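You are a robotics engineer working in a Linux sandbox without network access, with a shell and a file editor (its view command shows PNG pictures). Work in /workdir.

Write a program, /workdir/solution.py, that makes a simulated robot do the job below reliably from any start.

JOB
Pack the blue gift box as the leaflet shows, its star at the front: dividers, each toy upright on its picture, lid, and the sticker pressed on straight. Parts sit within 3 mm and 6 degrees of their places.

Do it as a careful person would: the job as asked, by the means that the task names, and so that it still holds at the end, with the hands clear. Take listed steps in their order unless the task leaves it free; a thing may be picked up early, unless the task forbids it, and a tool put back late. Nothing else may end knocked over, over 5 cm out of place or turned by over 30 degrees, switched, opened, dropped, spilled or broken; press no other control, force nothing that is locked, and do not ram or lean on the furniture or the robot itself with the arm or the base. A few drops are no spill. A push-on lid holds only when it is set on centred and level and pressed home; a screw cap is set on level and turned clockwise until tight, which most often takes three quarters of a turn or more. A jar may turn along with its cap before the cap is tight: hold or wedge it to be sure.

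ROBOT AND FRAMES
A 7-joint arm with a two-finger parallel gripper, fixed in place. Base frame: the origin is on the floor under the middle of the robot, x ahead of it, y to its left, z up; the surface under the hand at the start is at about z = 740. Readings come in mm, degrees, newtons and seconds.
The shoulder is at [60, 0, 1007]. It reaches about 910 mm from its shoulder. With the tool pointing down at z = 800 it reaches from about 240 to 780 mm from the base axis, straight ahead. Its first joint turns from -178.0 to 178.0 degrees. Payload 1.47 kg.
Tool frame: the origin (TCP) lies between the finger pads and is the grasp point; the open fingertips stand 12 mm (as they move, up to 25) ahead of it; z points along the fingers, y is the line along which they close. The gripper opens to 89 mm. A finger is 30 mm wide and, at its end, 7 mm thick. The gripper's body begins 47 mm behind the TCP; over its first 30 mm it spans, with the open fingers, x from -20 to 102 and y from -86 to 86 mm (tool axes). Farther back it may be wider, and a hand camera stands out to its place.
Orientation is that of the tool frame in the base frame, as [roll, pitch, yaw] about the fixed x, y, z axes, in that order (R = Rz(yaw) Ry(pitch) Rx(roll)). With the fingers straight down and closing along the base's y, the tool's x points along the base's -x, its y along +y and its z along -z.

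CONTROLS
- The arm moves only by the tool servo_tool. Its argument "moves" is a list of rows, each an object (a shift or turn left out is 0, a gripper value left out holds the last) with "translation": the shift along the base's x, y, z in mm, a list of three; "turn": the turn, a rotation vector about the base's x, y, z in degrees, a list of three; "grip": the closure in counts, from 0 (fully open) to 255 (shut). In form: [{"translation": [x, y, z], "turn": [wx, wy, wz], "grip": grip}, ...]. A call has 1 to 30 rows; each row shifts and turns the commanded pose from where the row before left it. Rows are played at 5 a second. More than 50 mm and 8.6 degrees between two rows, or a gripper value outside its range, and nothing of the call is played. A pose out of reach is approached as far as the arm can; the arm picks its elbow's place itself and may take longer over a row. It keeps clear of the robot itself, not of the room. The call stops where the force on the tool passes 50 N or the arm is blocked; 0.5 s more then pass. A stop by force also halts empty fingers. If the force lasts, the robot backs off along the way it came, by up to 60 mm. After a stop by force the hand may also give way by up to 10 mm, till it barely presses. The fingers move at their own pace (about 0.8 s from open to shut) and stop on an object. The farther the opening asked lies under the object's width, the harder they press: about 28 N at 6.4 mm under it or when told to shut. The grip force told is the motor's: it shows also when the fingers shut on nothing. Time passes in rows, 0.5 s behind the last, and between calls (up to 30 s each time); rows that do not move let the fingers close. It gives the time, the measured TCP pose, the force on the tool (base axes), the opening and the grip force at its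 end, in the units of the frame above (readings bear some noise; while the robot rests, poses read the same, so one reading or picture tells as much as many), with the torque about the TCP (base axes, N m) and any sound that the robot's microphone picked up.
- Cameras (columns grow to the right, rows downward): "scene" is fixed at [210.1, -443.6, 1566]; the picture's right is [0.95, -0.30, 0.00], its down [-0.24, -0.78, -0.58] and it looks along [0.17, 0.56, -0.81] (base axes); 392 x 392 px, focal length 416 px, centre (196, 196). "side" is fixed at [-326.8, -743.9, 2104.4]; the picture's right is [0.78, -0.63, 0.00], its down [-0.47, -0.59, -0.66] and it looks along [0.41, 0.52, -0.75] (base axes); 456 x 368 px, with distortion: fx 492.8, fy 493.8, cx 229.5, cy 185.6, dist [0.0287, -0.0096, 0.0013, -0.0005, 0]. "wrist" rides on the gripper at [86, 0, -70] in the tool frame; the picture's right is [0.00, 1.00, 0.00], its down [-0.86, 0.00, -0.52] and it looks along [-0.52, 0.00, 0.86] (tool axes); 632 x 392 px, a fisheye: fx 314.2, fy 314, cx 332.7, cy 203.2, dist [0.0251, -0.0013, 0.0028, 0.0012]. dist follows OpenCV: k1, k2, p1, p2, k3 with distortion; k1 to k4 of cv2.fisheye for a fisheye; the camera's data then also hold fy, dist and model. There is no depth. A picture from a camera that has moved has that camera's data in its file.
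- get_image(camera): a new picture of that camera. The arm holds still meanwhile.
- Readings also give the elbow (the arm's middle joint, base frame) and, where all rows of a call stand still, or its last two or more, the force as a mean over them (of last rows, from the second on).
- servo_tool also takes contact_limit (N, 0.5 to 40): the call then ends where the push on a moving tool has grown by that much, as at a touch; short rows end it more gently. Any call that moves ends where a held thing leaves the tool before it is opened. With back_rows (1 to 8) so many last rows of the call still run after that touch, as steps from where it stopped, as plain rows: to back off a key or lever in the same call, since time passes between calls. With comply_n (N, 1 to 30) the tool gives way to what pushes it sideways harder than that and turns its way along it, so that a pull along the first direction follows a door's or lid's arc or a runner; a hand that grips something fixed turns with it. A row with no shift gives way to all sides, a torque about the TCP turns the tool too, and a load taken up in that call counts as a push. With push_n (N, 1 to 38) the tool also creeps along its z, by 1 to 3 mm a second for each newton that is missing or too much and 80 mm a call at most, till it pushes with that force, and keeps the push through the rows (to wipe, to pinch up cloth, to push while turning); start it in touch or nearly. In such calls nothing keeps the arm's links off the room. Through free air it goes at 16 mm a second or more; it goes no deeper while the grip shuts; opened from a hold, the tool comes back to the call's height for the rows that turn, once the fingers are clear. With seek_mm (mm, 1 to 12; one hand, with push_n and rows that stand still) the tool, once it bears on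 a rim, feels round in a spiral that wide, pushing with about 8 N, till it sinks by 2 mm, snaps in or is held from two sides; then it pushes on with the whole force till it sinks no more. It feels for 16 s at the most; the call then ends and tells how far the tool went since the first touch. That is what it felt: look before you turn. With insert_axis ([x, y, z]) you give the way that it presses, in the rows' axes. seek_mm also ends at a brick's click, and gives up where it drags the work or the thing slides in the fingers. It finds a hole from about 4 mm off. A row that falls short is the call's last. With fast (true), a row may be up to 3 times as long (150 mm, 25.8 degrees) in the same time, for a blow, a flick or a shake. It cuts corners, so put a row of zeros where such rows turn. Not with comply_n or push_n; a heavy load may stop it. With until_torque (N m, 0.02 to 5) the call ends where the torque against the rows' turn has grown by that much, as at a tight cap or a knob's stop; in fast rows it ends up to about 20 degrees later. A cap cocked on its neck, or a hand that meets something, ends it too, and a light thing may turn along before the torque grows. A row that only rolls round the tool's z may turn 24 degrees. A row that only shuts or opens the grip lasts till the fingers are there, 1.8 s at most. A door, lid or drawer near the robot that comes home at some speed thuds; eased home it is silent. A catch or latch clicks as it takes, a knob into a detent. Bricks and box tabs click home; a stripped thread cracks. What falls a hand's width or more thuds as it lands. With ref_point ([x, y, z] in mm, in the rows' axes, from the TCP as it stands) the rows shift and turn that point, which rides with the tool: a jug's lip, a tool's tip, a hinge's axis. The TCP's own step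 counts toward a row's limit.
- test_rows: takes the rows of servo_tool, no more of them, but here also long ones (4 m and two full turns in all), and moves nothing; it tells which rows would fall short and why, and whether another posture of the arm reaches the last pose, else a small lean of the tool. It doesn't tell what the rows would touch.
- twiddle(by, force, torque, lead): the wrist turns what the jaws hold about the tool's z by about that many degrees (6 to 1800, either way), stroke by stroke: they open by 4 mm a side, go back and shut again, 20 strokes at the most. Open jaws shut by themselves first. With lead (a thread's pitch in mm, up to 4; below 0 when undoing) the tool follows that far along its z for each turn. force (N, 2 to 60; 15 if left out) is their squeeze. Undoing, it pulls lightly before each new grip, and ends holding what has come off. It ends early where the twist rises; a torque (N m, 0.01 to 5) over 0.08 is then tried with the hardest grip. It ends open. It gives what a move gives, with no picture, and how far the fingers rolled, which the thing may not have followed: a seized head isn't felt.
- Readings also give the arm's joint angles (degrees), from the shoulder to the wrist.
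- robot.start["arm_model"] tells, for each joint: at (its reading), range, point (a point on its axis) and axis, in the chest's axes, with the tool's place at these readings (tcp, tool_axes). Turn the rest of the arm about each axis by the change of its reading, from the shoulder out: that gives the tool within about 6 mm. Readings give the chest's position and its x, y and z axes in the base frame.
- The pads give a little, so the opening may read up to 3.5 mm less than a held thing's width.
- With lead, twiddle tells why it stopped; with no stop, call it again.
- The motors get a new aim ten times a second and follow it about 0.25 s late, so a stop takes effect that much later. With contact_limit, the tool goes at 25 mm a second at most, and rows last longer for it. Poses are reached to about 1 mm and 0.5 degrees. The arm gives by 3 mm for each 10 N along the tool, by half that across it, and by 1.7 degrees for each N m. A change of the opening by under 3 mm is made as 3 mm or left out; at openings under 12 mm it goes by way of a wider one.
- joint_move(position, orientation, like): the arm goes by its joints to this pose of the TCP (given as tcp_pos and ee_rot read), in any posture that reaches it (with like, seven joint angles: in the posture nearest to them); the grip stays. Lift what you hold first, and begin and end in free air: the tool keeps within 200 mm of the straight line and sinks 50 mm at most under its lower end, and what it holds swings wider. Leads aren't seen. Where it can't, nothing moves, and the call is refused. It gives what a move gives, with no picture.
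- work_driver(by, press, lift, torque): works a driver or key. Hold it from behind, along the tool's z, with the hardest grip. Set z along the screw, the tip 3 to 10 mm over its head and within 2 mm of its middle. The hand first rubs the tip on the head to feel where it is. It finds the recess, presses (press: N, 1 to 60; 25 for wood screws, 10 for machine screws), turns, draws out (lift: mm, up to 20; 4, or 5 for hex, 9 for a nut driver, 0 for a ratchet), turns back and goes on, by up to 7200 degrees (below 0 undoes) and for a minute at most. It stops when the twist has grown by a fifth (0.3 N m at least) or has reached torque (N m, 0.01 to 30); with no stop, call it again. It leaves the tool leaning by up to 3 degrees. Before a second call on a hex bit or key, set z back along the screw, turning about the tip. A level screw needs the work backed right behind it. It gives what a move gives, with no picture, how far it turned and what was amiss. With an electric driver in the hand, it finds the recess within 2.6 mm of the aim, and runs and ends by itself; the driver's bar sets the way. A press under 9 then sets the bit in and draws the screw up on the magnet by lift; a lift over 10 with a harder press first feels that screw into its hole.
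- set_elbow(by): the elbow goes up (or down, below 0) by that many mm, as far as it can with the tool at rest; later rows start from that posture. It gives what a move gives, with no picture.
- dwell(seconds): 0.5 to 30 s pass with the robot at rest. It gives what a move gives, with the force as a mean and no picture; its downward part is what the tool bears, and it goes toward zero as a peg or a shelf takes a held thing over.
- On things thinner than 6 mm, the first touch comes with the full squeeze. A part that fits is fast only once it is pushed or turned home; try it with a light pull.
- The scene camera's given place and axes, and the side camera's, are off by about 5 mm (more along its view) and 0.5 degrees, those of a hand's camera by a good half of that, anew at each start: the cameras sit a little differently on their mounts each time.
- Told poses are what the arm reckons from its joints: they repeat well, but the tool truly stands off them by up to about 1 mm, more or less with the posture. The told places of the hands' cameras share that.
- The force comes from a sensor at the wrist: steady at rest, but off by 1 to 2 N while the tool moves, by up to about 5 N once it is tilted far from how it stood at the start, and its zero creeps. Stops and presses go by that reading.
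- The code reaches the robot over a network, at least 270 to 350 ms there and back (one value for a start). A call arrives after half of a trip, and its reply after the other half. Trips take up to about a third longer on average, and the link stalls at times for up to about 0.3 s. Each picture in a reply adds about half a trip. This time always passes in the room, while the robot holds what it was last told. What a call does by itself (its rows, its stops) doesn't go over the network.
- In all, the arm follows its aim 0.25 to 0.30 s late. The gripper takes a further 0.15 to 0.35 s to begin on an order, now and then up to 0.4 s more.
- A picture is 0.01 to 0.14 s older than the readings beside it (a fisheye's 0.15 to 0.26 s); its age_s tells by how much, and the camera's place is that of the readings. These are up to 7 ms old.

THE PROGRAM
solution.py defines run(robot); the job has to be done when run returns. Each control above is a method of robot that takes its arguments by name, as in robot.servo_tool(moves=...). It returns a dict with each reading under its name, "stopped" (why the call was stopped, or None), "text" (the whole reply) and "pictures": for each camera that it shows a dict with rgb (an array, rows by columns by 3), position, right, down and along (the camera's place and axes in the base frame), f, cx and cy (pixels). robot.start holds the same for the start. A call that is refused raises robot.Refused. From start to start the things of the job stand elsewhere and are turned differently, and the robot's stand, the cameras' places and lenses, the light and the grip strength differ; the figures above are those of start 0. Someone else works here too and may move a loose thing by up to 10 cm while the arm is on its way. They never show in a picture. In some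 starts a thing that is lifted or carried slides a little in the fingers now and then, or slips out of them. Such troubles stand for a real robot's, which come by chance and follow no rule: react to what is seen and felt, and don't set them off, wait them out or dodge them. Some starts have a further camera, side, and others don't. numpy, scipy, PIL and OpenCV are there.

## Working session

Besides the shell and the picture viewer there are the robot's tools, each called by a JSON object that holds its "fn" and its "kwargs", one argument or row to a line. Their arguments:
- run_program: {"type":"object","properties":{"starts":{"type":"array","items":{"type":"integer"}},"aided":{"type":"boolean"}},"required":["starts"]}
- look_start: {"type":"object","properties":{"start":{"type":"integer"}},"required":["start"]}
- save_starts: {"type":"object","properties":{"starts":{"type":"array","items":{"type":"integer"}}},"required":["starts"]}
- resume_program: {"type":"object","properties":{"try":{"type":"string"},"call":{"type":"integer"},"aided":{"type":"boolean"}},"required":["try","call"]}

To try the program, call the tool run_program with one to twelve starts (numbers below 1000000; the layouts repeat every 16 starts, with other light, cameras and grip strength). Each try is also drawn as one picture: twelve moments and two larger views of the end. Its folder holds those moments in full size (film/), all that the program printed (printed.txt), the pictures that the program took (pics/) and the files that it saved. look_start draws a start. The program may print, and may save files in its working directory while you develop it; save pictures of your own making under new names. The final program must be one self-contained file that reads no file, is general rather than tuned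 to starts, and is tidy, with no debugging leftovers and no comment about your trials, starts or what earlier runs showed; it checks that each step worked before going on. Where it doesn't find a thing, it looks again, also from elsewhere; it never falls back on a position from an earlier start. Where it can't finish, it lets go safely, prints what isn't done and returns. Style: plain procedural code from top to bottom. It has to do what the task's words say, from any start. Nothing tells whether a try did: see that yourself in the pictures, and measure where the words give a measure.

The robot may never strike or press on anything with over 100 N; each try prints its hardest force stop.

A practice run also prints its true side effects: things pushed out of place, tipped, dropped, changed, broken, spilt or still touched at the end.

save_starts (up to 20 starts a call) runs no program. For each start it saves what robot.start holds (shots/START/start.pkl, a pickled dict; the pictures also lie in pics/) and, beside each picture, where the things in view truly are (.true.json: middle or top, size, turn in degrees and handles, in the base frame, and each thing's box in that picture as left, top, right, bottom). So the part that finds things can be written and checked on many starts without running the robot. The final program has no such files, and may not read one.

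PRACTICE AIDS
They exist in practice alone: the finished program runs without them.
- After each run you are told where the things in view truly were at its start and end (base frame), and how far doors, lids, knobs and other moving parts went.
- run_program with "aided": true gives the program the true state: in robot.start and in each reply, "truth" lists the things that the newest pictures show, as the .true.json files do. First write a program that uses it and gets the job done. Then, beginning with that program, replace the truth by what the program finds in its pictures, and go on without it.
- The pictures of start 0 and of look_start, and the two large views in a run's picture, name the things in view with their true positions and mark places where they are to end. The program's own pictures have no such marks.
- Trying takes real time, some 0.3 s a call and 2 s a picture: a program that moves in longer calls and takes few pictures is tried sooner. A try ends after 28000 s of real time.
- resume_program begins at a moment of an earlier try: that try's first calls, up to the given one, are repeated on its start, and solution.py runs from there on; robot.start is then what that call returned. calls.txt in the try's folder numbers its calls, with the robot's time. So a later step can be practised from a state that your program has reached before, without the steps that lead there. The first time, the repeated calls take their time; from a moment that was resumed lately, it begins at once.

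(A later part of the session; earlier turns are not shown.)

```bash
cd /workdir && cat src/a_head.py src/b_vision.py src/c_find.py
```

```text
"""Packs the blue gift box: dividers, nine toys, lid and sticker.

Everything is found with the wrist camera. Lengths are in mm and angles in degrees.
A pose is a pair (place, axes) in the base frame.
"""
from functools import partial
from itertools import product

import cv2
import numpy as np
from scipy.optimize import linear_sum_assignment
from scipy.spatial.transform import Rotation

UP = np.array([0.0, 0.0, 1.0])
SHOULDER = np.array([60.0, 0.0, 1007.0])
CAMERA = np.array([86.2, 0.0, -70.25]), Rotation.from_euler('ZX', [90, -31.15], True).as_matrix()

# Colour classes: log(R/G), log(G/B) and log brightness against the table, then their spreads.
COLOURS = {
    'wood': (0.12, 0.27, 0.0, 0.04, 0.06, 0.35),
    'white': (0.0, 0.07, 0.25, 0.04, 0.07, 0.4),
    'dark': (-0.05, -0.05, -1.05, 0.07, 0.09, 0.35),
    'blue': (-0.26, -0.5, -0.45, 0.13, 0.15, 0.5),
    'yellow': (0.19, 1.0, 0.0, 0.06, 0.35, 0.45),
    'red': (0.98, 0.12, -0.5, 0.25, 0.12, 0.5),
    'green': (-0.65, 0.5, -0.5, 0.2, 0.12, 0.5),
    'teal': (-0.7, 0.02, -0.3, 0.25, 0.09, 0.5),
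    'purple': (0.32, -0.44, -0.45, 0.09, 0.14, 0.4),
    'pink': (0.46, -0.2, 0.05, 0.12, 0.08, 0.4),
    'orange': (0.58, 0.72, -0.1, 0.1, 0.18, 0.4),
    'brown': (0.31, 0.35, -0.55, 0.06, 0.12, 0.35),
}
CLASS = {name: k for k, name in enumerate(COLOURS)}

# Toys are turned shapes: (height, radius) along the outline and (upper height, colour) of the bands.
TOYS = {
    'skittle': ([(0, 11.8), (11, 15), (30.5, 7.5), (38, 7), (40, 8.2), (44, 8.7), (47.5, 7.8), (50, 5.4), (53, 1)],
                [(35, 'red'), (38.5, 'white'), (54, 'red')]),
    'tree': ([(0, 13.6), (6, 13.6), (6.1, 18), (20, 10.5), (21.5, 14.5), (34, 8.3), (36, 9), (45, 9), (53, 0.5)],
             [(6, 'brown'), (54, 'green')]),
    'rocket': ([(0, 17), (13, 11), (42, 11), (48, 7), (53, 1)],
               [(13, 'red'), (42, 'blue'), (54, 'white')]),
    'bell': ([(0, 18.5), (8, 13.5), (22, 11.5), (27, 6), (29, 5), (37, 6.3), (47, 6.3), (51, 3)],
             [(29, 'yellow'), (54, 'brown')]),
    'lighthouse': ([(0, 16), (35, 11), (35.1, 8.7), (45, 8.7), (45.1, 9.7), (52.5, 0.5)],
                   [(11.5, 'white'), (19.5, 'red'), (35.1, 'white'), (45, 'yellow'), (54, 'dark')]),
    'toadstool': ([(0, 12.5), (33, 8), (33.1, 16), (40, 16), (48.5, 8), (52, 1)],
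                  [(33, 'white'), (54, 'orange')]),
    'drum': ([(0, 16), (5.5, 16), (5.6, 14.3), (40.5, 14.3), (40.6, 16), (45.3, 16), (45.4, 13.5), (46.3, 13.5)],
             [(5.5, 'yellow'), (40.5, 'purple'), (45.4, 'yellow'), (54, 'white')]),
    'cupcake': ([(0, 12), (19.5, 16.5), (19.6, 17.3), (29.5, 16.7), (31, 12), (41, 10.5), (43.5, 4), (47, 4.8), (52.5, 1)],
                [(19.5, 'white'), (44, 'pink'), (54, 'red')]),
    'tower': ([(0, 15.3), (6, 15.3), (8, 11.5), (36, 11.5), (36.1, 14), (45, 14), (45.1, 11), (53, 0.5)],
              [(36, 'teal'), (45.1, 'white'), (54, 'teal')]),
}
# Dividers: length, colour, and place in the box (x, y, yaw).
DIVIDERS = {'back divider': (169, 'white', (0, 24.75, 0)), 'front divider': (169, 'white', (0, -24.75, 0)),
            'right divider': (151, 'yellow', (27.75, 0, 90)), 'left divider': (151, 'yellow', (-27.75, 0, 90))}
CELLS = [(x, y) for y in (49.5, 0, -49.5) for x in (55.5, 0, -55.5)]
# How far above a toy's foot the fingertips take it.
GRIP_HEIGHT = {'drum': 41.0, 'tower': 40.0, 'toadstool': 38.0}
STICKER_HEIGHT = 75.5
# Half the length and width of the ground that things cover.
FOOTPRINTS = {'box': (88, 79), 'lid': (92, 83), 'sticker': (20, 20), 'leaflet': (200, 150), **dict.fromkeys(DIVIDERS, (90, 8))}

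# Spreads of a fit (shift and turn in the thing's own axes) for a thing that stands on something level.
STANDING = (15, 15, 0, 0, 0, 8)
# How far the hand can pitch before more than its fingertips touch the table.
PITCHES = (-55, 47)

W = {'table': 740.0, 'mount': np.zeros(6), 'wood': np.array([150.0, 132.0, 100.0]),
     'seen': {}, 'home': {}, 'fallen': set(), 'failed': [], 'closed': False,
     'aims': {kind: np.zeros(3) for kind in TOYS}}
ARM = {}
LOAD = {}


class Trouble(Exception):
    """A step did not work out."""


def require(fine, trouble):
    if not fine:
        raise Trouble(trouble)


# ---------------------------------------------------------------- geometry

def turn(vector):
    return Rotation.from_rotvec(vector, degrees=True).as_matrix()


def about_z(angle):
    return turn(angle * UP)


def unit(v):
    return v / np.linalg.norm(v, axis=-1, keepdims=True)


def wrap(angle):
    return (angle + 180) % 360 - 180


def heading(v):
    return np.degrees(np.arctan2(v[1], v[0]))


def bearing(place):
    return heading(place - SHOULDER)


def tilt(pose):
    return np.degrees(np.arccos(np.clip(pose[1][2, 2], -1, 1)))


def upright(x, y, height, yaw=0.0):
    return np.array([x, y, W['table'] + height]), about_z(yaw)


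def outward(pose, points):
    """Points of a pose's own frame, in the base frame."""
    return np.asarray(points, float) @ pose[1].T + pose[0]


def inward(pose, points):
    return (np.asarray(points, float) - pose[0]) @ pose[1]


def compose(pose, local):
    return outward(pose, local[0]), pose[1] @ local[1]


def inverse(pose):
    return -pose[0] @ pose[1], pose[1].T


def turned(pose, vector):
    return pose[0], pose[1] @ turn(vector)


def raised(pose, height):
    return pose[0] + height * UP, pose[1]


def apart(a, b):
    """The distance and the angle between two poses."""
    return np.linalg.norm(a[0] - b[0]), np.degrees(Rotation.from_matrix(a[1] @ b[1].T).magnitude())


def nudged(pose, change):
    """The pose after a shift and a turn in its own axes."""
    return outward(pose, change[:3]), pose[1] @ turn(change[3:6])


def grid(xs, ys, zs=(0,)):
    return np.stack(np.meshgrid(xs, ys, zs, indexing='ij'), -1).reshape(-1, 3).astype(float)


def tip_reach(width):
    """How far the fingertips stand ahead of the TCP."""
    return np.interp(width, [0, 6, 11, 22, 33, 44, 67, 89], [24.4, 25.1, 25.4, 25.4, 24.9, 23.7, 19.6, 12.2])


# ---------------------------------------------------------------- pictures

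def eye(view):
    return compose(nudged(view['tool'], W['mount']), CAMERA)


def project(view, points):
    q = inward(eye(view), points)
    off = np.hypot(q[..., 0], q[..., 1]) + 1e-9
    angle = np.minimum(np.arctan2(off, q[..., 2]), 1.4)
    bent = angle * np.polyval(view['lens'], angle * angle)
    return q[..., :2] * (bent / off)[..., None] * view['focal'] + view['centre']


def sample(image, pixels):
    flat = pixels.reshape(-1, 2)
    padded = np.resize(flat, (len(flat) // 1024 + 1, 1024, 2)).astype(np.float32)
    values = cv2.remap(image, padded, None, cv2.INTER_LINEAR)
    return values.reshape((-1,) + image.shape[2:])[:len(flat)].reshape(pixels.shape[:-1] + image.shape[2:])


def features(rgb):
    logs = np.log(np.maximum(rgb, 0) + 10)
    return np.stack([logs[..., 0] - logs[..., 1], logs[..., 1] - logs[..., 2], np.log(rgb.mean(-1) + 10)], -1)


def sharpened(rgb):
    """Gives each pixel the colour of its calmest neighbour, so that few mixed colours stay along the edges."""
    unrest = sum(cv2.Sobel(rgb, -1, k, 1 - k) ** 2 for k in (0, 1)).sum(-1)
    shifts = [(i, j) for i in (0, -1, 1) for j in (0, -1, 1)]
    calmest = np.argmin([np.roll(unrest, shift, (0, 1)) for shift in shifts], axis=0)
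    return np.choose(calmest[..., None], [np.roll(rgb, shift, (0, 1)) for shift in shifts])


def make_view(picture, width):
    """A picture with its camera, a likelihood map for each colour class and a mask of what the fingers leave free."""
    axes = Rotation.from_matrix(np.array([picture['right'], picture['down'], picture['along']]).T).as_matrix()
    tool = compose((np.array(picture['position'], float), axes), inverse(CAMERA))
    view = {'tool': tool,
            'lens': np.append(np.array(picture['dist'][:4])[::-1], 1.0),
            'focal': np.array([picture['f'], picture['fy']]),
            'centre': np.array([picture['cx'], picture['cy']]) - 0.5}
    rgb = cv2.GaussianBlur(picture['rgb'].astype(np.float32), (0, 0), 0.6)
    raw = features(rgb)
    wood = (abs(raw[..., 0] - 0.13) < 0.11) & (abs(raw[..., 1] - 0.31) < 0.13) & (rgb[..., 1] > 55)
    if wood.mean() > 0.03:
        W['wood'] = np.median(rgb[wood], axis=0)
    view['rgb'] = rgb * (np.array([150, 132, 100]) / W['wood']).astype(np.float32)
    seen = features(sharpened(view['rgb'])) - np.float32([0, 0, np.log(137)])
    table = np.float32(list(COLOURS.values()))
    odds = np.array([(1 + (((seen - row[:3]) / row[3:]) ** 2).sum(-1) / 5) ** -4 / row[3:].prod() ** 0.5
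                     for row in table])
    free = np.ones(rgb.shape[:2], np.uint8)
    tip = tip_reach(width)
    for side in (-1, 1):
        for inner, outer, ahead in ((-0.5, 8.5, 0), (0, 14, 16), (0, 30, 36)):
            part = grid((-18, 17), side * (width / 2 + np.array([inner, outer])), (tip + 1 - ahead, -47))
            hull = cv2.convexHull(np.round(project(view, outward(tool, part))).astype(np.int32))
            cv2.fillConvexPoly(free, hull, 0)
    view['free'] = (free * (rgb.max(-1) > 4)).astype(np.float32)
    view['class'] = (odds / odds.sum(0)).astype(np.float32)
    return view


# ---------------------------------------------------------------- fitting edges

def edge(start, end, out, colour, step=4.0):
    """Rows (point, tangent, outward direction, class) along a straight edge that has the colour inside."""
    start, end = np.array(start, float), np.array(end, float)
    count = max(3, int(np.linalg.norm(end - start) / step))
    points = start + (np.arange(count)[:, None] + 0.5) / count * (end - start)
    return np.hstack([points, np.tile([*unit(end - start), *out, CLASS[colour]], (count, 1))])


def block_outline(low, high, colour, camera, step=4.0):
    """The outline of a block as it is seen from a camera place given in the block's frame."""
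    ends, rows = np.array([low, high], float), []
    for along in range(3):
        a, b = (along + 1) % 3, (along + 2) % 3
        for i, j in ((0, 0), (0, 1), (1, 0), (1, 1)):
            corners = ends.copy()
            corners[:, a], corners[:, b] = ends[i, a], ends[j, b]
            out = np.zeros(3)
            out[a], out[b] = 2 * i - 1, 2 * j - 1
            facing = (camera - corners[0]) * out > 0
            if facing[a] != facing[b]:
                rows.append(edge(corners[0], corners[1], out, colour, step))
    return np.vstack(rows)


def find_edges(view, pose, rows, reach):
    """Seeks each edge point up to reach pixels across its edge. Gives those found and how many are in sight."""
    points = outward(pose, rows[:, :3])
    pixels = project(view, points)
    tangent = unit(project(view, points + 0.2 * rows[:, 3:6] @ pose[1].T) - pixels)
    normal = tangent[:, ::-1] * [1, -1]
    normal *= np.sign(((project(view, points + 0.2 * rows[:, 6:9] @ pose[1].T) - pixels) * normal).sum(1))[:, None]
    steps = np.arange(-reach - 2, reach + 2.1, 0.5)
    line = pixels[:, None] + steps[:, None] * normal[:, None]
    inside = np.zeros(line.shape[:2])
    for k in np.unique(rows[:, 9]).astype(int):
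        inside[rows[:, 9] == k] = sample(view['class'][k], line[rows[:, 9] == k])
    free = sample(view['free'], line) > 0.99
    drop = (inside[:, :-8] + inside[:, 1:-7] - inside[:, 7:-1] - inside[:, 8:]) / 2 * free[:, :-8] * free[:, 8:]
    best = (drop * (1 - 0.3 * (steps[4:-4] / reach) ** 2)).argmax(1)
    found = drop[np.arange(len(rows)), best] > 0.4
    offset = steps[4:-4][best]
    near = np.arange(-2.5, 2.6, 0.5)
    for _ in range(2):
        colours = sample(view['rgb'], pixels[:, None] + (offset[:, None] + near)[..., None] * normal[:, None])
        contrast = colours[:, :2].mean(1) - colours[:, -2:].mean(1)
        slope = np.maximum((-np.diff(colours, axis=1) * contrast[:, None]).sum(2), 0) ** 2 + 1e-9
        offset = offset + slope @ (near[1:] - 0.25) / slope.sum(1)
    in_sight = free[:, len(steps) // 2].sum()
    return rows[found, :3], (pixels + offset[:, None] * normal)[found], normal[found], in_sight


def robust_solve(residuals, x, spread, scale):
    """Gauss-Newton on pixel residuals that leaves outliers aside. spread is the prior; 0 fixes a value."""
    free = np.flatnonzero(spread)
    x = x.copy()
    for _ in range(4):
        r = residuals(x)
        slope = np.array([(residuals(x + 0.05 * np.eye(len(x))[k]) - r) / 0.05 for k in free]).T
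        weight = 1 / (1 + (r / scale) ** 2) ** 2
        normal = slope.T @ (slope * weight[:, None]) + np.diag(1 / spread[free] ** 2)
        x[free] -= np.linalg.solve(normal, slope.T @ (weight * r) + x[free] / spread[free] ** 2)
    return x, residuals(x)


def fit_edges(views, model, pose, spread, reach=12):
    """Fits a pose to edges. model(camera place) gives them; spread has six more values to fit the camera's mount.

    Gives the pose and the share of the edges in sight that agree with it.
    """
    spread = np.array(spread, float)
    mount = W['mount'].copy()
    x = np.zeros(len(spread))

    def placed(values):
        if len(values) > 6:
            W['mount'] = mount + values[6:]
        return nudged(pose, values)

    def residuals(values):
        now = placed(values)
        return np.concatenate([((project(view, outward(now, points)) - pixels) * normals).sum(1)
                               for view, (points, pixels, normals, _) in zip(views, hits)])

    for limit in (reach, reach, reach / 2, 3, 2):
        now = placed(x)
        hits = [find_edges(view, now, model(inward(now, eye(view)[0])), round(limit)) for view in views]
        x, errors = robust_solve(residuals, x, spread, limit / 2)
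    return placed(x), (abs(errors) < 1.2).sum() / max(sum(hit[3] for hit in hits), 10)


# ---------------------------------------------------------------- matching colours

def toy_rings(kind):
    """Rings along a toy's outline, about its middle, and the class of each band between two of them."""
    outline, bands = np.array(TOYS[kind][0]), TOYS[kind][1]
    tops = np.array([top for top, _ in bands])
    heights = np.union1d(outline[:, 0], tops[:-1])
    circle = np.array([about_z(angle)[:, 0] for angle in range(0, 360, 15)])
    rings = np.interp(heights, *outline.T)[:, None, None] * circle + (heights - 26)[:, None, None] * UP
    return rings, [CLASS[bands[k][1]] for k in np.searchsorted(tops, heights[1:] - 0.01)]


def toy_foot(kind, pose):
    """The height of a toy's lowest point."""
    return outward(pose, toy_rings(kind)[0])[..., 2].min()


def unhidden(camera, places, points, kind, margin):
    """Which points, seen at or about places, no wall of the box and no divider of another kind hides from a camera."""
    screens = [(compose(W['seen']['box'], (about_z(yaw) @ [0, aside, 62], about_z(yaw))), length, 62)
               for yaw, aside, length in ((0, 76, 176), (90, 85, 158), (180, 76, 176), (270, 85, 158))]
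    screens += [(pose, DIVIDERS[name][0], 36) for name, pose in W['seen'].items() if name in DIVIDERS and name != kind]
    clear = np.ones(len(points), bool)
< truncated lines 344-374 >
....fillConvexPoly(canvas, cv2.convexHull(pixels[k:k + 2].reshape(-1, 2)), classes[k], shift=4)
    painted = np.flatnonzero(canvas)
    where = canvas.ravel()[painted], painted
    return np.array([np.bincount(where[0], part[name][where], len(CLASS)) for name in ('gains', 'weights')])


def main_colours(kind):
    return sorted({colour for _, colour in TOYS[kind][1]} - {'white', 'brown', 'dark'})


def likeness(views, kind, pose):
    """How well the views show each one of a toy's colours at a pose, from 0 to 1."""
    gains, weights = sum(cover(*toy_rings(kind), pose, window(view, pose[0], 1.0)) for view in views)
    shares = (gains + weights + 2) / (2 * weights + 40)
    return np.exp(np.average(np.log(shares), weights=np.sqrt(weights) + 40 * np.isin(list(CLASS), main_colours(kind))))


def fit_toy(views, kind, pose, spread, size=0.5):
    """Moves a toy, within the spread in its own axes, until it covers its colours. Gives the pose and the agreement."""
    spread = np.array(spread, float)
    rings, classes = toy_rings(kind)
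    parts = [window(view, pose[0], size) for view in views]
    moves = np.diag([1, 1, 1, 2.5, 2.5, 2.5])[spread > 0]
    pairs = [a + sign * b for k, a in enumerate(moves) for b in moves[:k] for sign in (-1, 1)]
    moves = np.vstack([moves] + pairs)

    def worth(change):
        now = nudged(pose, change)
        gain, weight = sum(cover(rings, classes, now, part) for part in parts).sum(1) * size ** 2
        gain -= 50 * max(W['table'] - 1 - outward(now, rings)[..., 2].min(), 0) ** 2
        return gain - 5 * ((change / np.maximum(spread, 1e-6)) ** 2).sum(), gain / max(weight, 300 * len(views))

    x = np.zeros(6)
    best = worth(x)
    for step in size * np.array([8, 4, 2, 1, 0.5]):
        for _ in range(10):
            before = best
            for change in np.vstack([moves, -moves]):
                tried = worth(x + step * change)
                if tried[0] > best[0]:
                    x, best = x + step * change, tried
            if best is before:
                break
    return nudged(pose, x), best[1]


def centre_toy(view, kind, pose):
    """Seen from straight above, a standing toy is a set of circles. Gives the pose at their centre, and their roundness."""
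    camera = eye(view)[0]
    widest = max(radius * (camera[2] - pose[0][2]) / (camera[2] - pose[0][2] + 26 - height)
                 for height, radius in TOYS[kind][0])
    spokes = np.array([about_z(angle)[:, 0] for angle in range(0, 360, 10)])
    logs = np.log(view['rgb'] + 10)
    place = pose[0]
    for step, count in ((1.0, 9), (0.3, 4), (0.1, 3)):
        places = place + step * grid(range(-count, count + 1), range(-count, count + 1))
        circles = np.arange(3, widest + 2.5, max(step, 0.4))[:, None, None] * spokes
        slopes = np.diff(sample(logs, project(view, places[:, None, None] + circles)), axis=1)
        slopes /= np.sqrt(np.linalg.norm(slopes, axis=-1, keepdims=True) + 0.005)
        even = (slopes.mean(2) ** 2).sum((1, 2))
        place = places[even.argmax()]
    return (place, pose[1]), even.max() / (slopes[even.argmax()] ** 2).mean(1).sum()


# ---------------------------------------------------------------- models

def lid_edges(camera):
    rows = [block_outline((-92, -83, 0), (92, 83, 22), 'blue', camera)]
    for a in (-1, 1):
        for b in (-1, 1):
            rows.append(edge((a * 8.25, b * 25, 22), (a * 8.25, b * 80, 22), (-a, 0, 0), 'blue'))
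            rows.append(edge((a * 58, b * 8.25, 22), (a * 89, b * 8.25, 22), (0, -b, 0), 'blue'))
    rows = np.vstack(rows)
    return rows[(abs(rows[:, 0]) > 8) & (abs(rows[:, 1]) > 8)]


def box_edges(camera):
    if W['closed']:
        rows = lid_edges(camera - 44 * UP)
        return rows[rows[:, 2] > 1] + np.append(44 * UP, np.zeros(7))
    return block_outline((-88, -79, 0), (88, 79, 62), 'blue', camera)


def divider_edges(kind, camera):
    """The rim of a divider's top edge, about the middle of that edge. From close by, only the camera's end of it."""
    length, colour, _ = DIVIDERS[kind]
    end = length / 2
    rows = [edge((1 - end, 1.5 * side, 0), (end - 1, 1.5 * side, 0), (0, side, 0), colour, 2) for side in (-1, 1)]
    rows += [edge((side * end, -0.8, 0), (side * end, 0.8, 0), (side, 0, 0), colour, 0.16) for side in (-1, 1)]
    rows = np.vstack(rows)
    return rows if camera[2] > 130 else rows[rows[:, 0] * np.sign(camera[0]) > end - 10]


def plate_edges(kind, pose, camera):
    """The outline of a divider that lies at about this pose, as far as nothing hides it."""
    length, colour, _ = DIVIDERS[kind]
    rows = block_outline((-length / 2, -1.5, -36), (length / 2, 1.5, 0), colour, camera, 2)
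    points = outward(pose, rows[:, :3])
    return rows[unhidden(outward(pose, camera), points, points, kind, 4) | (np.arange(len(rows)) == 0)]


def sticker_edges(camera):
    rows = [edge((22 * a, low, 0), (22 * a, high, 0), (a, 0, 0), 'white', 2) for a in (-1, 1)
            for low, high in ((-27, -6), (7, 27))]
    return np.vstack(rows + [edge((-21, 28 * b, 0), (21, 28 * b, 0), (0, b, 0), 'white', 2) for b in (-1, 1)])


def laid_edges(camera):
    """On the lid the sticker ends where the blue begins; its printed frame can't be taken for that."""
    rows = sticker_edges(camera)
    return np.hstack([rows[:, :6], -rows[:, 6:9], np.full((len(rows), 1), CLASS['blue'])])


def free_end_edges(camera):
    """The end of the sticker that lies on the lid first. It draws back a little when the rest is laid down."""
    rows = laid_edges(camera)
    return rows[rows[:, 1] > 0] + 0.7 * np.eye(10)[1]


def frame_marks(x, y):
    return np.vstack([grid(np.arange(-x, x, 3), (-y, y)), grid((-x, x), np.arange(-y, y, 3))])


def pattern(kind):
    """How a thing looks from above: a height, the span of yaws, and (marks, classes, weight) terms."""
    if kind == 'box' and W['closed']:
        return 65, *pattern('lid')[1:]
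    if kind == 'box':
        return 55, 180, [(frame_marks(86, 77), ['blue'], 0.6),
                         (grid(range(-60, 61, 6), range(-54, 55, 6)), ['white'], 0.5)]
    if kind == 'lid':
        cross = np.vstack([grid(range(-84, 85, 3), (-3, 3)), grid((-3, 3), range(-75, 76, 3))])
        quarters = grid(np.r_[-84:-17:6, 18:85:6], np.r_[-78:-17:6, 18:79:6])
        return 22, 180, [(quarters, ['blue'], 0.6), (cross, ['yellow'], 0.4), (frame_marks(102, 93), ['blue'], -0.4)]
    if kind == 'sticker':
        feeder = np.vstack([grid(range(-39, 40, 6), range(36, 80, 6)), grid((-39, -30, 30, 39), range(12, 36, 6))])
        return STICKER_HEIGHT, 360, [(frame_marks(18, 24), ['white', 'pink'], 0.4), (feeder, ['dark'], 0.4),
                                     (grid(range(-12, 13, 3), range(-21, -2, 3)), ['pink'], 0.6),
                                     (grid((-33, 33), range(-27, -8, 3)), ['white'], -0.3)]
    if kind == 'leaflet':
        xs = range(-200, 201, 6)
        sheet, foot = grid(xs, range(6, 120, 6)), grid(xs, (3, 6, 9))
        table = np.vstack([grid(xs, (-12, -9, -6)), grid(np.r_[-245:-215:3, 215:245:3], (0, 6, 12))])
        return 0, 360, [(sheet, ['white', 'blue'], 0.6), (sheet, ['blue'], 5.0), (foot, ['white'], 0.6), (table, ['wood'], 0.8)]
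    if kind in DIVIDERS:
        length, colour, _ = DIVIDERS[kind]
        xs = np.arange(6 - length / 2, length / 2 - 5, 3)
        return 41, 180, [(grid(xs, (0,)), [colour], 1.0), (grid(xs, (-12, 12)), ['white', 'blue', 'dark'], -1.0),
                         (grid(xs, (-6, 6)), [colour], -0.4),
                         (grid((-length / 2 - 8, length / 2 + 8), (0,)), [colour], -0.2)]
    colours = sorted({colour for _, colour in TOYS[kind][1]})
    disc, ring = grid(range(-15, 16, 3), range(-15, 16, 3)), frame_marks(33, 33)
    terms = [(disc, [colour], 8.0) for colour in main_colours(kind)]
    return 26, 1, terms + [(disc, colours, 0.6), (ring, colours, -0.6), (ring, ['wood'], 0.6)]


# ---------------------------------------------------------------- searching

def ranked(found):
    """Pairs of something and its score, the best first."""
    return sorted(found, key=lambda one: -one[1])


def share(view, names):
    """How likely each pixel is to have one of these colours."""
    return sum(view['class'][CLASS[name]] for name in names)


def clearness(view, points):
    """How well a view shows these points: near, steep and free of the fingers."""
    way = eye(view)[0] - points
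    distance = np.linalg.norm(way, axis=-1)
    return sample(view['free'], project(view, points)) * (way[..., 2] / distance) ** 2 * (300 / distance) ** 2


def best_views(views, point, count):
    spots = point + grid((-25, 0, 25), (-25, 0, 25))
    return sorted(views, key=lambda view: -clearness(view, spots).min())[:count]


def scan(views, kind, count, taken=()):
    """The likeliest places of a thing on a plan of the table that is made from the views."""
    height, span, terms = pattern(kind)
    xs = np.arange(-840, 840, 3.0)
    plan = grid(xs + 60, xs, (W['table'] + height,)).reshape(len(xs), len(xs), 3)
    weights = [clearness(view, plan) ** 3 for view in views]
    pixels = [project(view, plan) for view in views]
    layers = [sum(w * sample(share(view, names), at) for view, w, at in zip(views, weights, pixels))
              / (sum(weights) + 1e-4) for _, names, _ in terms]
    layers = [cv2.GaussianBlur(layer.astype(np.float32), (0, 0), 0.5) for layer in layers]
    best, yaws = np.full(plan.shape[:2], -1.0), np.zeros(plan.shape[:2])
    for yaw in np.arange(0, span, 2.5 if kind in DIVIDERS else 6):
        score = 0
        for (marks, _, weight), layer in zip(terms, layers):
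            cells = np.round(marks @ about_z(yaw).T / 3).astype(int)[:, :2]
            half = abs(cells).max()
            kernel = np.zeros((2 * half + 1,) * 2, np.float32)
            np.add.at(kernel, tuple((cells + half).T), weight / len(marks))
            score = score + np.minimum(cv2.filter2D(layer, -1, kernel), 1 if weight <= 1 else 0.6 / (len(terms) - 3))
        yaws[score > best] = yaw
        best = np.maximum(best, score)
    best[np.hypot(xs[:, None], xs) > 840] = -1
    for pose, half in taken:
        best[(abs(inward(pose, plan)[..., :2]) < half).all(-1)] = -1
    found = []
    for _ in range(count):
        i, j = np.unravel_index(best.argmax(), best.shape)
        found.append(((plan[i, j].copy(), about_z(yaws[i, j])), best[i, j]))
        near = abs(inward(found[-1][0], plan))
        best[(near[..., 0] < (120 if kind in DIVIDERS else 27)) & (near[..., 1] < 27)] = -1
    return found


def within_box(place):
    return (abs(inward(W['seen']['box'], place)[:2]) < (85, 76)).all()


def refit_toy(view, kind, pose):
    rough, agreement = fit_toy([view], kind, pose, (15, 15, 0, 0, 0, 0))
    if agreement > 0.25 and apart(rough, pose)[0] > 6:
        return rough
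    pose, roundness = centre_toy(view, kind, pose)
    return pose if roundness > 0.4 and (agreement > 0.25 or within_box(pose[0])) else None


def refit_divider(view, kind, pose):
    """Its two ends tell where a standing divider is along its length, and whether it is down in its rack."""
    model = partial(divider_edges, kind)
    pose, agreement = ranked(fit_edges([view], model, (outward(pose, (shift, 0, 0)), pose[1]), (15, 15, 6, 0, 0, 8), 16)
                             for shift in sorted(range(-48, 49, 12), key=abs))[0]
    if abs(pose[0][2] - W['table'] - 41) < 4:
        pose, agreement = fit_edges([view], model, upright(*pose[0][:2], 41, heading(pose[1][:, 0])), STANDING, 8)
    return pose if agreement > 0.75 else None


def refit(view, kind, pose, spread=STANDING, reach=16):
    """The pose of a thing after fitting it to a view, or None where that doesn't show it there."""
    if kind in TOYS:
        return refit_toy(view, kind, pose)
    if kind in DIVIDERS and spread == STANDING:
        return refit_divider(view, kind, pose)
    models = {'box': box_edges, 'lid': lid_edges, 'sticker': sticker_edges, 'laid': laid_edges, 'free end': free_end_edges}
    pose, agreement = fit_edges([view], models.get(kind, partial(divider_edges, kind)), pose, spread, reach)
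    return pose if agreement > 0.5 else None


def seek(views, kind, taken=()):
    """Where the views show a thing on the table, the likeliest place first."""
    found = []
    for pose, score in scan(views, kind, 6 if kind in TOYS else 3, taken):
        near = best_views(views, pose[0], 2)
        if kind in TOYS:
            fits = [fit_toy([view], kind, pose, (15, 15, 0, 0, 0, 0), 1.0) for view in near]
            pose, agreement = ranked(fits)[0]
            score = (score + agreement) / 2 - 0.13
        elif kind in ('box', 'lid') and score > 0.45:
            base = outward(pose, (0, 0, W['table'] - pose[0][2]))
            fits = [fit_edges(near, box_edges if kind == 'box' else lid_edges, (base, pose[1] @ about_z(yaw)),
                              (15, 15, 2, 0, 0, 8), 14) for yaw in (0, 90)]
            pose, score = ranked(fits)[0]
        if score > 0.3:
            found.append((pose, score))
    return ranked(found)


def match(view, points, classes):
    """For each set of points, how well their colours agree with the view, from -1 to 1."""
    pixels = project(view, points)
    gain = np.full(pixels.shape[:-1], -1.0)
    for k in np.unique(classes):
        gain[..., classes == k] += 2 * sample(view['class'][k], pixels[..., classes == k, :])
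    weight = np.where(classes == CLASS['white'], 0.4, 1.0)
    return gain * sample(view['free'], pixels) @ weight / weight.sum()


def floor_picture(kind):
    """Marks on a toy's picture, about the middle of its cell, and their classes."""
    outline, bands = TOYS[kind]
    spots = grid(range(-18, 19), range(1, 53))
    spots = spots[abs(spots[:, 0]) < np.interp(spots[:, 1], *np.array(outline).T, right=0)]
    band = np.searchsorted([top for top, _ in bands], spots[:, 1])
    return (spots - [0, 26.5, 0]) * 0.735 + 4 * UP, np.array([CLASS[colour] for _, colour in bands])[band]


def read_floor(views, box):
    """The box's pose with its star at the front, and the cell whose picture shows each toy."""
    floor_view = best_views(views, box[0], 1)[0]
    readings = []
    for yaw in (0, 180):
        pose = box[0], box[1] @ about_z(yaw)
        scores = [match(floor_view, outward(pose, [marks + [x, y, 0] for x, y in CELLS]), classes)
                  for marks, classes in map(floor_picture, TOYS)]
        _, cells = linear_sum_assignment(scores, maximize=True)
        star = outward(pose, grid(range(-4, 5, 2), (-79,), range(24, 43, 2)))
        shown = [sample(view['class'][CLASS['yellow']] * view['free'], project(view, star)).mean()
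                 for view in views if inward(pose, eye(view)[0])[1] < -160]
        readings.append((np.array(scores)[range(9), cells].mean() + max(shown, default=0), pose, cells))
    _, pose, cells = max(readings, key=lambda reading: reading[0])
    return pose, {kind: CELLS[cell] for cell, kind in sorted(zip(cells, TOYS))}
```

```bash
cd /workdir && sed -n 255,300p src/b_vision.py; cat src/c_loose.py src/d_move.py
```

```text
    """Which points, seen at or about places, no wall of the box and no divider of another kind hides from a camera."""
    screens = [(compose(W['seen']['box'], (about_z(yaw) @ [0, aside, 62], about_z(yaw))), length, 62)
               for yaw, aside, length in ((0, 76, 176), (90, 85, 158), (180, 76, 176), (270, 85, 158))]
    screens += [(pose, DIVIDERS[name][0], 36) for name, pose in W['seen'].items() if name in DIVIDERS and name != kind]
    clear = np.ones(len(points), bool)
    for pose, length, height in screens:
        source, ends, aims = (inward(pose, one) for one in (camera, places, points))
        x, _, z = (source + (aims - source) * source[1] / (source[1] - aims[:, [1]])).T
        behind = ends[..., 1] * np.sign(source[1]) < margin
        clear &= ~behind | (abs(x) > length / 2 + margin) | (abs(z + height / 2) > height / 2 + margin)
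    return clear


def window(view, place, size):
    """The part of a view about a place, at size mm to a pixel: what each class gains and weighs at each pixel."""
    camera = eye(view)[0]
    axes = np.linalg.svd((place - camera)[None])[2][[1, 2]]
    axes = np.vstack([axes, unit(place - camera)]).T
    span = np.arange(-55, 55, size)
    points = place + grid(span, span)[:, [1, 0]] @ axes[:, :2].T
    pixels = project(view, points)
    weights = sample(view['free'], pixels) * unhidden(camera, place, points, None, 0)
    weights = weights * np.where(np.arange(len(CLASS)) == CLASS['white'], 0.4, 1.0)[:, None]
    gains = (2 * np.array([sample(layer, pixels) for layer in view['class']]) - 1) * weights
    return {'eye': (camera, axes), 'focal': np.linalg.norm(place - camera) / size, 'centre': 55 / size,
            'shape': (len(span), len(span)), 'gains': gains, 'weights': weights}


def cover(rings, classes, pose, part):
    """Paints a toy into a window. Gives, for each class, what it gains there and the weight of the pixels it covers."""
    seen = inward(part['eye'], outward(pose, rings))
    pixels = np.int32(16 * (seen[..., :2] / seen[..., 2:] * part['focal'] + part['centre']))
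    canvas = np.zeros(part['shape'], np.uint8)
    middles = (rings[1:, 0, 2] + rings[:-1, 0, 2]) / 2
    for k in np.argsort(-abs(middles - inward(pose, part['eye'][0])[2])):
        cv2.fillConvexPoly(canvas, cv2.convexHull(pixels[k:k + 2].reshape(-1, 2)), classes[k], shift=4)
    painted = np.flatnonzero(canvas)
    where = canvas.ravel()[painted], painted
    return np.array([np.bincount(where[0], part[name][where], len(CLASS)) for name in ('gains', 'weights')])


def main_colours(kind):
    return sorted({colour for _, colour in TOYS[kind][1]} - {'white', 'brown', 'dark'})


def likeness(views, kind, pose):


# ---------------------------------------------------------------- things that lie or lean in any way

def any_toy_pose(views, kind, place):
    """The best fit of a toy about the first view's line of sight to a place, and its score."""
    rings, classes = toy_rings(kind)
    camera = eye(views[0])[0]
    leans = [about_z(yaw) @ turn([0, lean, 0]) for lean, step in ((0, 360), (45, 45), (90, 30), (135, 45), (180, 360))
             for yaw in range(0, 360, step)]
    starts = []
    for height in (14, 32, 50, 70, 95):
        spot = place + (camera - place) * (W['table'] + height - place[2]) / (camera[2] - place[2])
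        parts = [window(view, spot, 2.0) for view in views]
        poses = [(spot + shift * axes[:, 2], axes) for axes in leans for shift in (-7, 7)]
        starts += [(pose, sum(cover(rings[:, ::2], classes, pose, part)[0].sum() for part in parts)) for pose in poses]
    fits = [fit_toy(views, kind, pose, (20, 20, 20, 40, 40, 0), 1.5) for pose, _ in ranked(starts)[:4]]
    pose, agreement = fit_toy(views, kind, ranked(fits)[0][0], (20, 20, 20, 40, 40, 0), 0.7)
    return pose, np.sqrt(max(agreement, 0.05) * likeness(views, kind, pose)) * (toy_foot(kind, pose) < W['table'] + 82)


def hunt(views, terms, near, wobble):
    """The poses about a place that put marks on their colours, by a random search."""
    random = np.random.default_rng(0)
    middle = terms[0][0].mean(0)

    def worth(x):
        axes = Rotation.from_euler('xyz', x[:, 3:], True).as_matrix()
        score = np.zeros(len(x))
        for (marks, _, weight), layer in zip(terms, layers):
            points = x[:, None, :3] + (marks - middle) @ axes.transpose(0, 2, 1)
            score += weight * np.mean([sample(one, project(view, points)) for view, one in zip(views, layer)], (0, 2))
            score -= 0.02 * (weight > 0) * np.maximum(W['table'] - points[..., 2].min(1), 0)
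        return score

    x = random.uniform(-1, 1, (30000, 6)) * [100, 100, 48, wobble, 60, 90] + [*near[:2], W['table'] + 50, 0, 0, 0]
    for blur, keep, rounds in ((6, 1500, 50), (3, 600, 80), (1.5, 150, 80)):
        layers = [[cv2.GaussianBlur(share(view, names) * view['free'] + 0.4 * (1 - view['free']), (0, 0), blur)
                   for view in views] for _, names, _ in terms]
        x = x[np.argsort(-worth(x))[:keep]]
        scores = worth(x)
        for _ in range(rounds):
            tried = x + random.normal(0, blur, x.shape) * [1, 1, 1, 3, 0.7, 0.7] * random.uniform(0.3, 1.6, (keep, 1))
            gained = worth(tried)
            x[gained > scores], scores = tried[gained > scores], np.maximum(gained, scores)
    found = []
    for one, score in ranked(zip(x, scores)):
        axes = Rotation.from_euler('xyz', one[3:], True).as_matrix()
        pose = one[:3] - axes @ middle, axes
        if all(np.greater(apart(pose, other), (6, 15)).any() for other, _ in found):
            found.append((pose, score))
    return found[:4]


def other_edge(divider):
    return nudged(divider, np.array([0, 0, -36, 180, 0, 0]))


def slot_contrast(views, kind, pose):
    """How much more the faces show slots where a divider at this pose has them than at its other edge."""
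    def shown(view, heights):
        slots = grid((-aside, aside), (0,), heights)[:, None]
        inside, beside = (np.log(sample(view['rgb'], project(view, outward(pose, slots + grid(xs, (0,))))) + 10)
                          for xs in (np.linspace(-1.5, 1.5, 5), (-6, 6)))
        return np.linalg.norm(inside - beside.mean(1, keepdims=True), axis=-1).max(1).mean()

    aside, sign = (27.75, 1) if DIVIDERS[kind][0] > 160 else (24.75, -1)
    return sign * np.mean([shown(view, (-5, -8, -11)) - shown(view, (-25, -28, -31)) for view in views])


def stamp(view, points, size):
    """A mask of the pixels about some points."""
    rows, columns = view['free'].shape
    hits = np.histogram2d(*project(view, points).T, (np.arange(columns + 1) - 0.5, np.arange(rows + 1) - 0.5))[0].T
    return cv2.dilate(np.uint8(hits > 0), np.ones((size, size))) > 0


def divider_face(kind, step):
    half = DIVIDERS[kind][0] / 2
    return grid(np.arange(step / 2 - half, half, step), (0,), np.arange(step / 2 - 36, 0, step))


def without_lookalikes(view, kind):
    """The view without what else has a divider's colour: its twin, the box's lining and all that reaches the border."""
    colour, box = DIVIDERS[kind][1], W['seen']['box']
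    known = np.zeros(view['free'].shape, bool)
    for name, pose in W['seen'].items():
        if name in DIVIDERS and name != kind and DIVIDERS[name][1] == colour:
            known |= stamp(view, outward(pose, divider_face(name, 1.5)), 7)
    if colour == 'white':
        pictures = np.vstack([marks[classes != CLASS['white']] + [*W['cells'][toy], 0]
                              for toy, (marks, classes) in zip(TOYS, map(floor_picture, TOYS))])
        opening = grid(range(-85, 86), range(-76, 77), (62,))
        known |= stamp(view, outward(box, opening), 3) & ~stamp(view, outward(box, pictures), 3)
        labels = cv2.connectedComponents(cv2.dilate(np.uint8((share(view, [colour]) > 0.4) & ~known), np.ones((5, 5))))[1]
        border = np.concatenate([labels[0], labels[-1], labels[:, 0], labels[:, -1]])
        known |= np.isin(labels, border[border > 0])
    return dict(view, free=view['free'] * ~known)


def face_share(views, kind, pose):
    """How much of a divider's face, where the views show it, has its colour."""
    face = outward(pose, divider_face(kind, 3))
    coloured = total = 0
    for view in views:
        camera, pixels = eye(view)[0], project(view, face)
        weights = sample(view['free'], pixels) * unhidden(camera, face, face, kind, 0)
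        weights = weights * abs(unit(face - camera) @ pose[1][:, 1])
        coloured, total = coloured + weights @ sample(share(view, [DIVIDERS[kind][1]]), pixels), total + weights.sum()
    return coloured / (total + 60)


def any_divider_pose(views, kind, place):
    length, colour, _ = DIVIDERS[kind]
    xs = np.linspace(3 - length / 2, length / 2 - 3, 12)
    halo = np.vstack([grid(xs[::2], (0,), (-42, 6)), grid(xs[1::2], (-7, 7), (-18,)),
                      grid((-length / 2 - 6, length / 2 + 6), (0,), range(-30, -5, 6))])
    terms = [(grid(xs, (0,), (-4, -18, -32)), [colour], 1.0), (halo, [colour], -0.7)]
    telling = [without_lookalikes(view, kind) for view in views]
    fits = []
    for pose, _ in hunt(telling, terms, place, 90):
        pose, agreement = fit_edges(telling, partial(plate_edges, kind, pose), pose, (8, 8, 8, 15, 8, 8), 8)
        pose = pose if slot_contrast(views, kind, pose) > 0 else other_edge(pose)
        fits.append((pose, np.sqrt(agreement) * face_share(telling, kind, pose)))
    return ranked(fits)[0]


def any_lid_pose(views, kind, place):
    terms = [(marks[::5] + 22 * UP, names, weight) for marks, names, weight in pattern(kind)[2]]
    return ranked(fit_edges(views, lid_edges, turned(pose, yaw * UP), (10, 10, 15, 8, 8, 8), 14)
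                  for pose, _ in hunt(views, terms, place, 50) for yaw in (0, 90))[0]


def on_table(place):
    """True for a place in front of the robot and of the leaflet, and no higher than things can lie."""
    behind = (abs(inward(W['seen']['leaflet'], place)[:2]) < (260, 140)).all()
    return (200 < np.hypot(*(place - SHOULDER)[:2]) < 830 and -60 < bearing(place) < 120
            and place[2] < W['table'] + 115 and not behind)


def any_pose(views, kind, place):
    """The likeliest pose of a toy, a divider or the lid near a place, and its score."""
    finder = any_toy_pose if kind in TOYS else any_divider_pose if kind in DIVIDERS else any_lid_pose
    pose, score = finder(best_views(views, place, 4), kind, place)
    return pose, score * on_table(pose[0])


# ---------------------------------------------------------------- moving

def pointing(yaw, pitch=0.0):
    """Tool axes with the fingers down and the camera looking toward yaw; pitch raises its gaze."""
    return about_z(yaw) @ turn([0, -pitch, 0]) @ np.diag([-1.0, 1.0, -1.0])


def polar(angle, radius, height):
    return np.append(SHOULDER[:2], W['table'] + height) + about_z(angle)[:, 0] * radius


def camera_at(place, height, axes):
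    """The tool pose that has the camera at a height straight above a place."""
    return np.append(place[:2], W['table'] + height) - axes @ (CAMERA[0] + W['mount'][:3]), axes


def overhead(place, height, offset, pitch):
    """A tool pose from which the camera gazes at a place; offset is its yaw against the bearing."""
    axes = pointing(bearing(place) + offset, pitch)
    gaze = axes @ CAMERA[1][:, 2]
    return camera_at(place + gaze * (height - 30) / gaze[2], height, axes)


def tips_at(place, axes, width):
    """The tool pose that has the fingertips at a place."""
    return place - tip_reach(width) * axes[:, 2], axes


def roll(pose):
    """About what the last joint reads at a tool pose."""
    return wrap(bearing(pose[0]) - heading(pose[1][:, 1]) - 90)


def easy_yaw(place, yaw):
    """Of yaw and its opposite, the one that keeps the last joint nearer its middle."""
    return yaw + 180 * (abs(roll((place, pointing(yaw)))) > 90)


def stretch(pose):
    """How far the wrist is from the shoulder at a tool pose."""
    along = pose[1][:, 2]
    flange = pose[0] - 247 * along - SHOULDER
    return np.linalg.norm(flange - 76 * unit(flange - along * (flange @ along)))


def reachable(pose):
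    """The pose, drawn in toward the robot as far as the arm needs."""
    while stretch(pose) > 638:
        pose = pose[0] - 3 * about_z(bearing(pose[0]))[:, 0], pose[1]
    return pose


def note(reply, asked=None):
    """Keeps the readings and the pose that the arm is commanded to, and notices a lost load. True where nothing stopped."""
    pose = np.array(reply['tcp_pos'], float), Rotation.from_euler('xyz', reply['ee_rot'], True).as_matrix()
    arrived = asked and not reply['stopped'] and np.less(apart(pose, asked), (2.5, 1.5)).all()
    ARM.update(pose=pose, aim=asked if arrived else pose, width=reply['width'])
    if LOAD and (ARM['width'] < LOAD['narrowest'] or 'left the tool' in str(reply['stopped'])):
        kind = LOAD['kind']
        W['seen'][kind] = upright(*outward(pose, LOAD['held'][0])[:2], 26)
        W['fallen'].add(kind)
        LOAD.clear()
        raise Trouble(f'the {kind} slipped out of the fingers')
    return not reply['stopped']


def follow(robot, poses, step, **limits):
    """Goes through the poses on straight lines, step mm to a row. True where nothing stopped the tool."""
    rows = []
    for start, end in zip([ARM['aim']] + poses, poses):
        shift = end[0] - start[0]
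        spin = Rotation.from_matrix(end[1] @ start[1].T).as_rotvec(degrees=True)
        count = int(max(np.linalg.norm(shift) / step, np.linalg.norm(spin) / 8)) + 1
        rows += [{'translation': (shift / count).tolist(), 'turn': (spin / count).tolist()}] * count
    return all(note(robot.servo_tool(moves=rows[k:k + 30], **limits), poses[-1]) for k in range(0, len(rows), 30))


def move(robot, pose, step=45.0, **limits):
    return follow(robot, [pose], step, **limits)


def lift(robot, height, step=45.0, **limits):
    return move(robot, reachable(raised(ARM['aim'], height)), step, **limits)


def grip(robot, opening):
    counts = np.interp(opening, [0, 6.1, 10.7, 22.1, 32.8, 44.1, 66.8, 88.8], [255, 240, 224, 192, 160, 128, 64, 0])
    note(robot.servo_tool(moves=[{'grip': round(float(counts))}]), ARM['aim'])


def open_to(robot, opening):
    """Sets the opening of fingers that hold nothing."""
    if not LOAD and abs(ARM['width'] - opening) > 2:
        grip(robot, opening)


def swing(robot, pose):
    """Goes by the joints, on an arc about the robot, and ends with the elbow up."""
    sweep = bearing(pose[0]) - bearing(ARM['pose'][0])
    legs = int(abs(sweep) / 75) + 1
    for leg in range(1, legs + 1):
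        back = sweep * (leg / legs - 1)
        radius = np.hypot(*(pose[0] - SHOULDER)[:2]) if leg == legs else 430
        stop = polar(bearing(pose[0]) + back, radius, pose[0][2] - W['table']), about_z(back) @ pose[1]
        like = [bearing(stop[0]), 10, 0, 115, 0, 60, roll(stop)]
        angles = Rotation.from_matrix(stop[1]).as_euler('xyz', degrees=True)
        try:
            clear = note(robot.joint_move(position=stop[0].tolist(), orientation=angles.tolist(),
                                          like=[float(angle) for angle in like]), stop)
        except robot.Refused:
            clear = move(robot, stop)
        require(clear, 'the arm met something on its way')


def carry(robot, pose):
    """Takes the load straight across, at a calm pace, and turns it the way that the last joint allows."""
    start, level = ARM['aim'], max(ARM['aim'][0][2], pose[0][2])
    spin = bearing(pose[0]) - bearing(start[0]) - roll(pose) + roll(start)
    legs = [(start[0] + share * (pose[0] - start[0]), about_z(spin * (share - 1)) @ pose[1]) for share in (1 / 3, 2 / 3, 1)]
    path = [reachable(raised(stop, level - stop[0][2])) for stop in [start] + legs]
    require(follow(robot, path, 25), 'the arm met something on its way')


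def travel(robot, pose):
    """Goes to a pose above the things on the table."""
    distance, angle = apart(ARM['pose'], pose)
    if LOAD and (distance > 40 or angle > 20):
        carry(robot, pose)
    elif distance > 130 or angle > 45:
        level = W['table'] + 190
        if ARM['pose'][0][2] < level - 15:
            lift(robot, level - ARM['pose'][0][2])
        swing(robot, reachable(raised(pose, max(level - pose[0][2], 0))))
    require(move(robot, reachable(pose)), 'the arm met something on its way')
    require(not LOAD or apart(ARM['pose'], reachable(pose))[0] < 15, 'the arm fell short')


def look(robot):
    return make_view(robot.get_image(camera='wrist')['pictures']['wrist'], ARM['width'])


def look_from(robot, pose):
    travel(robot, pose)
    return look(robot)
```

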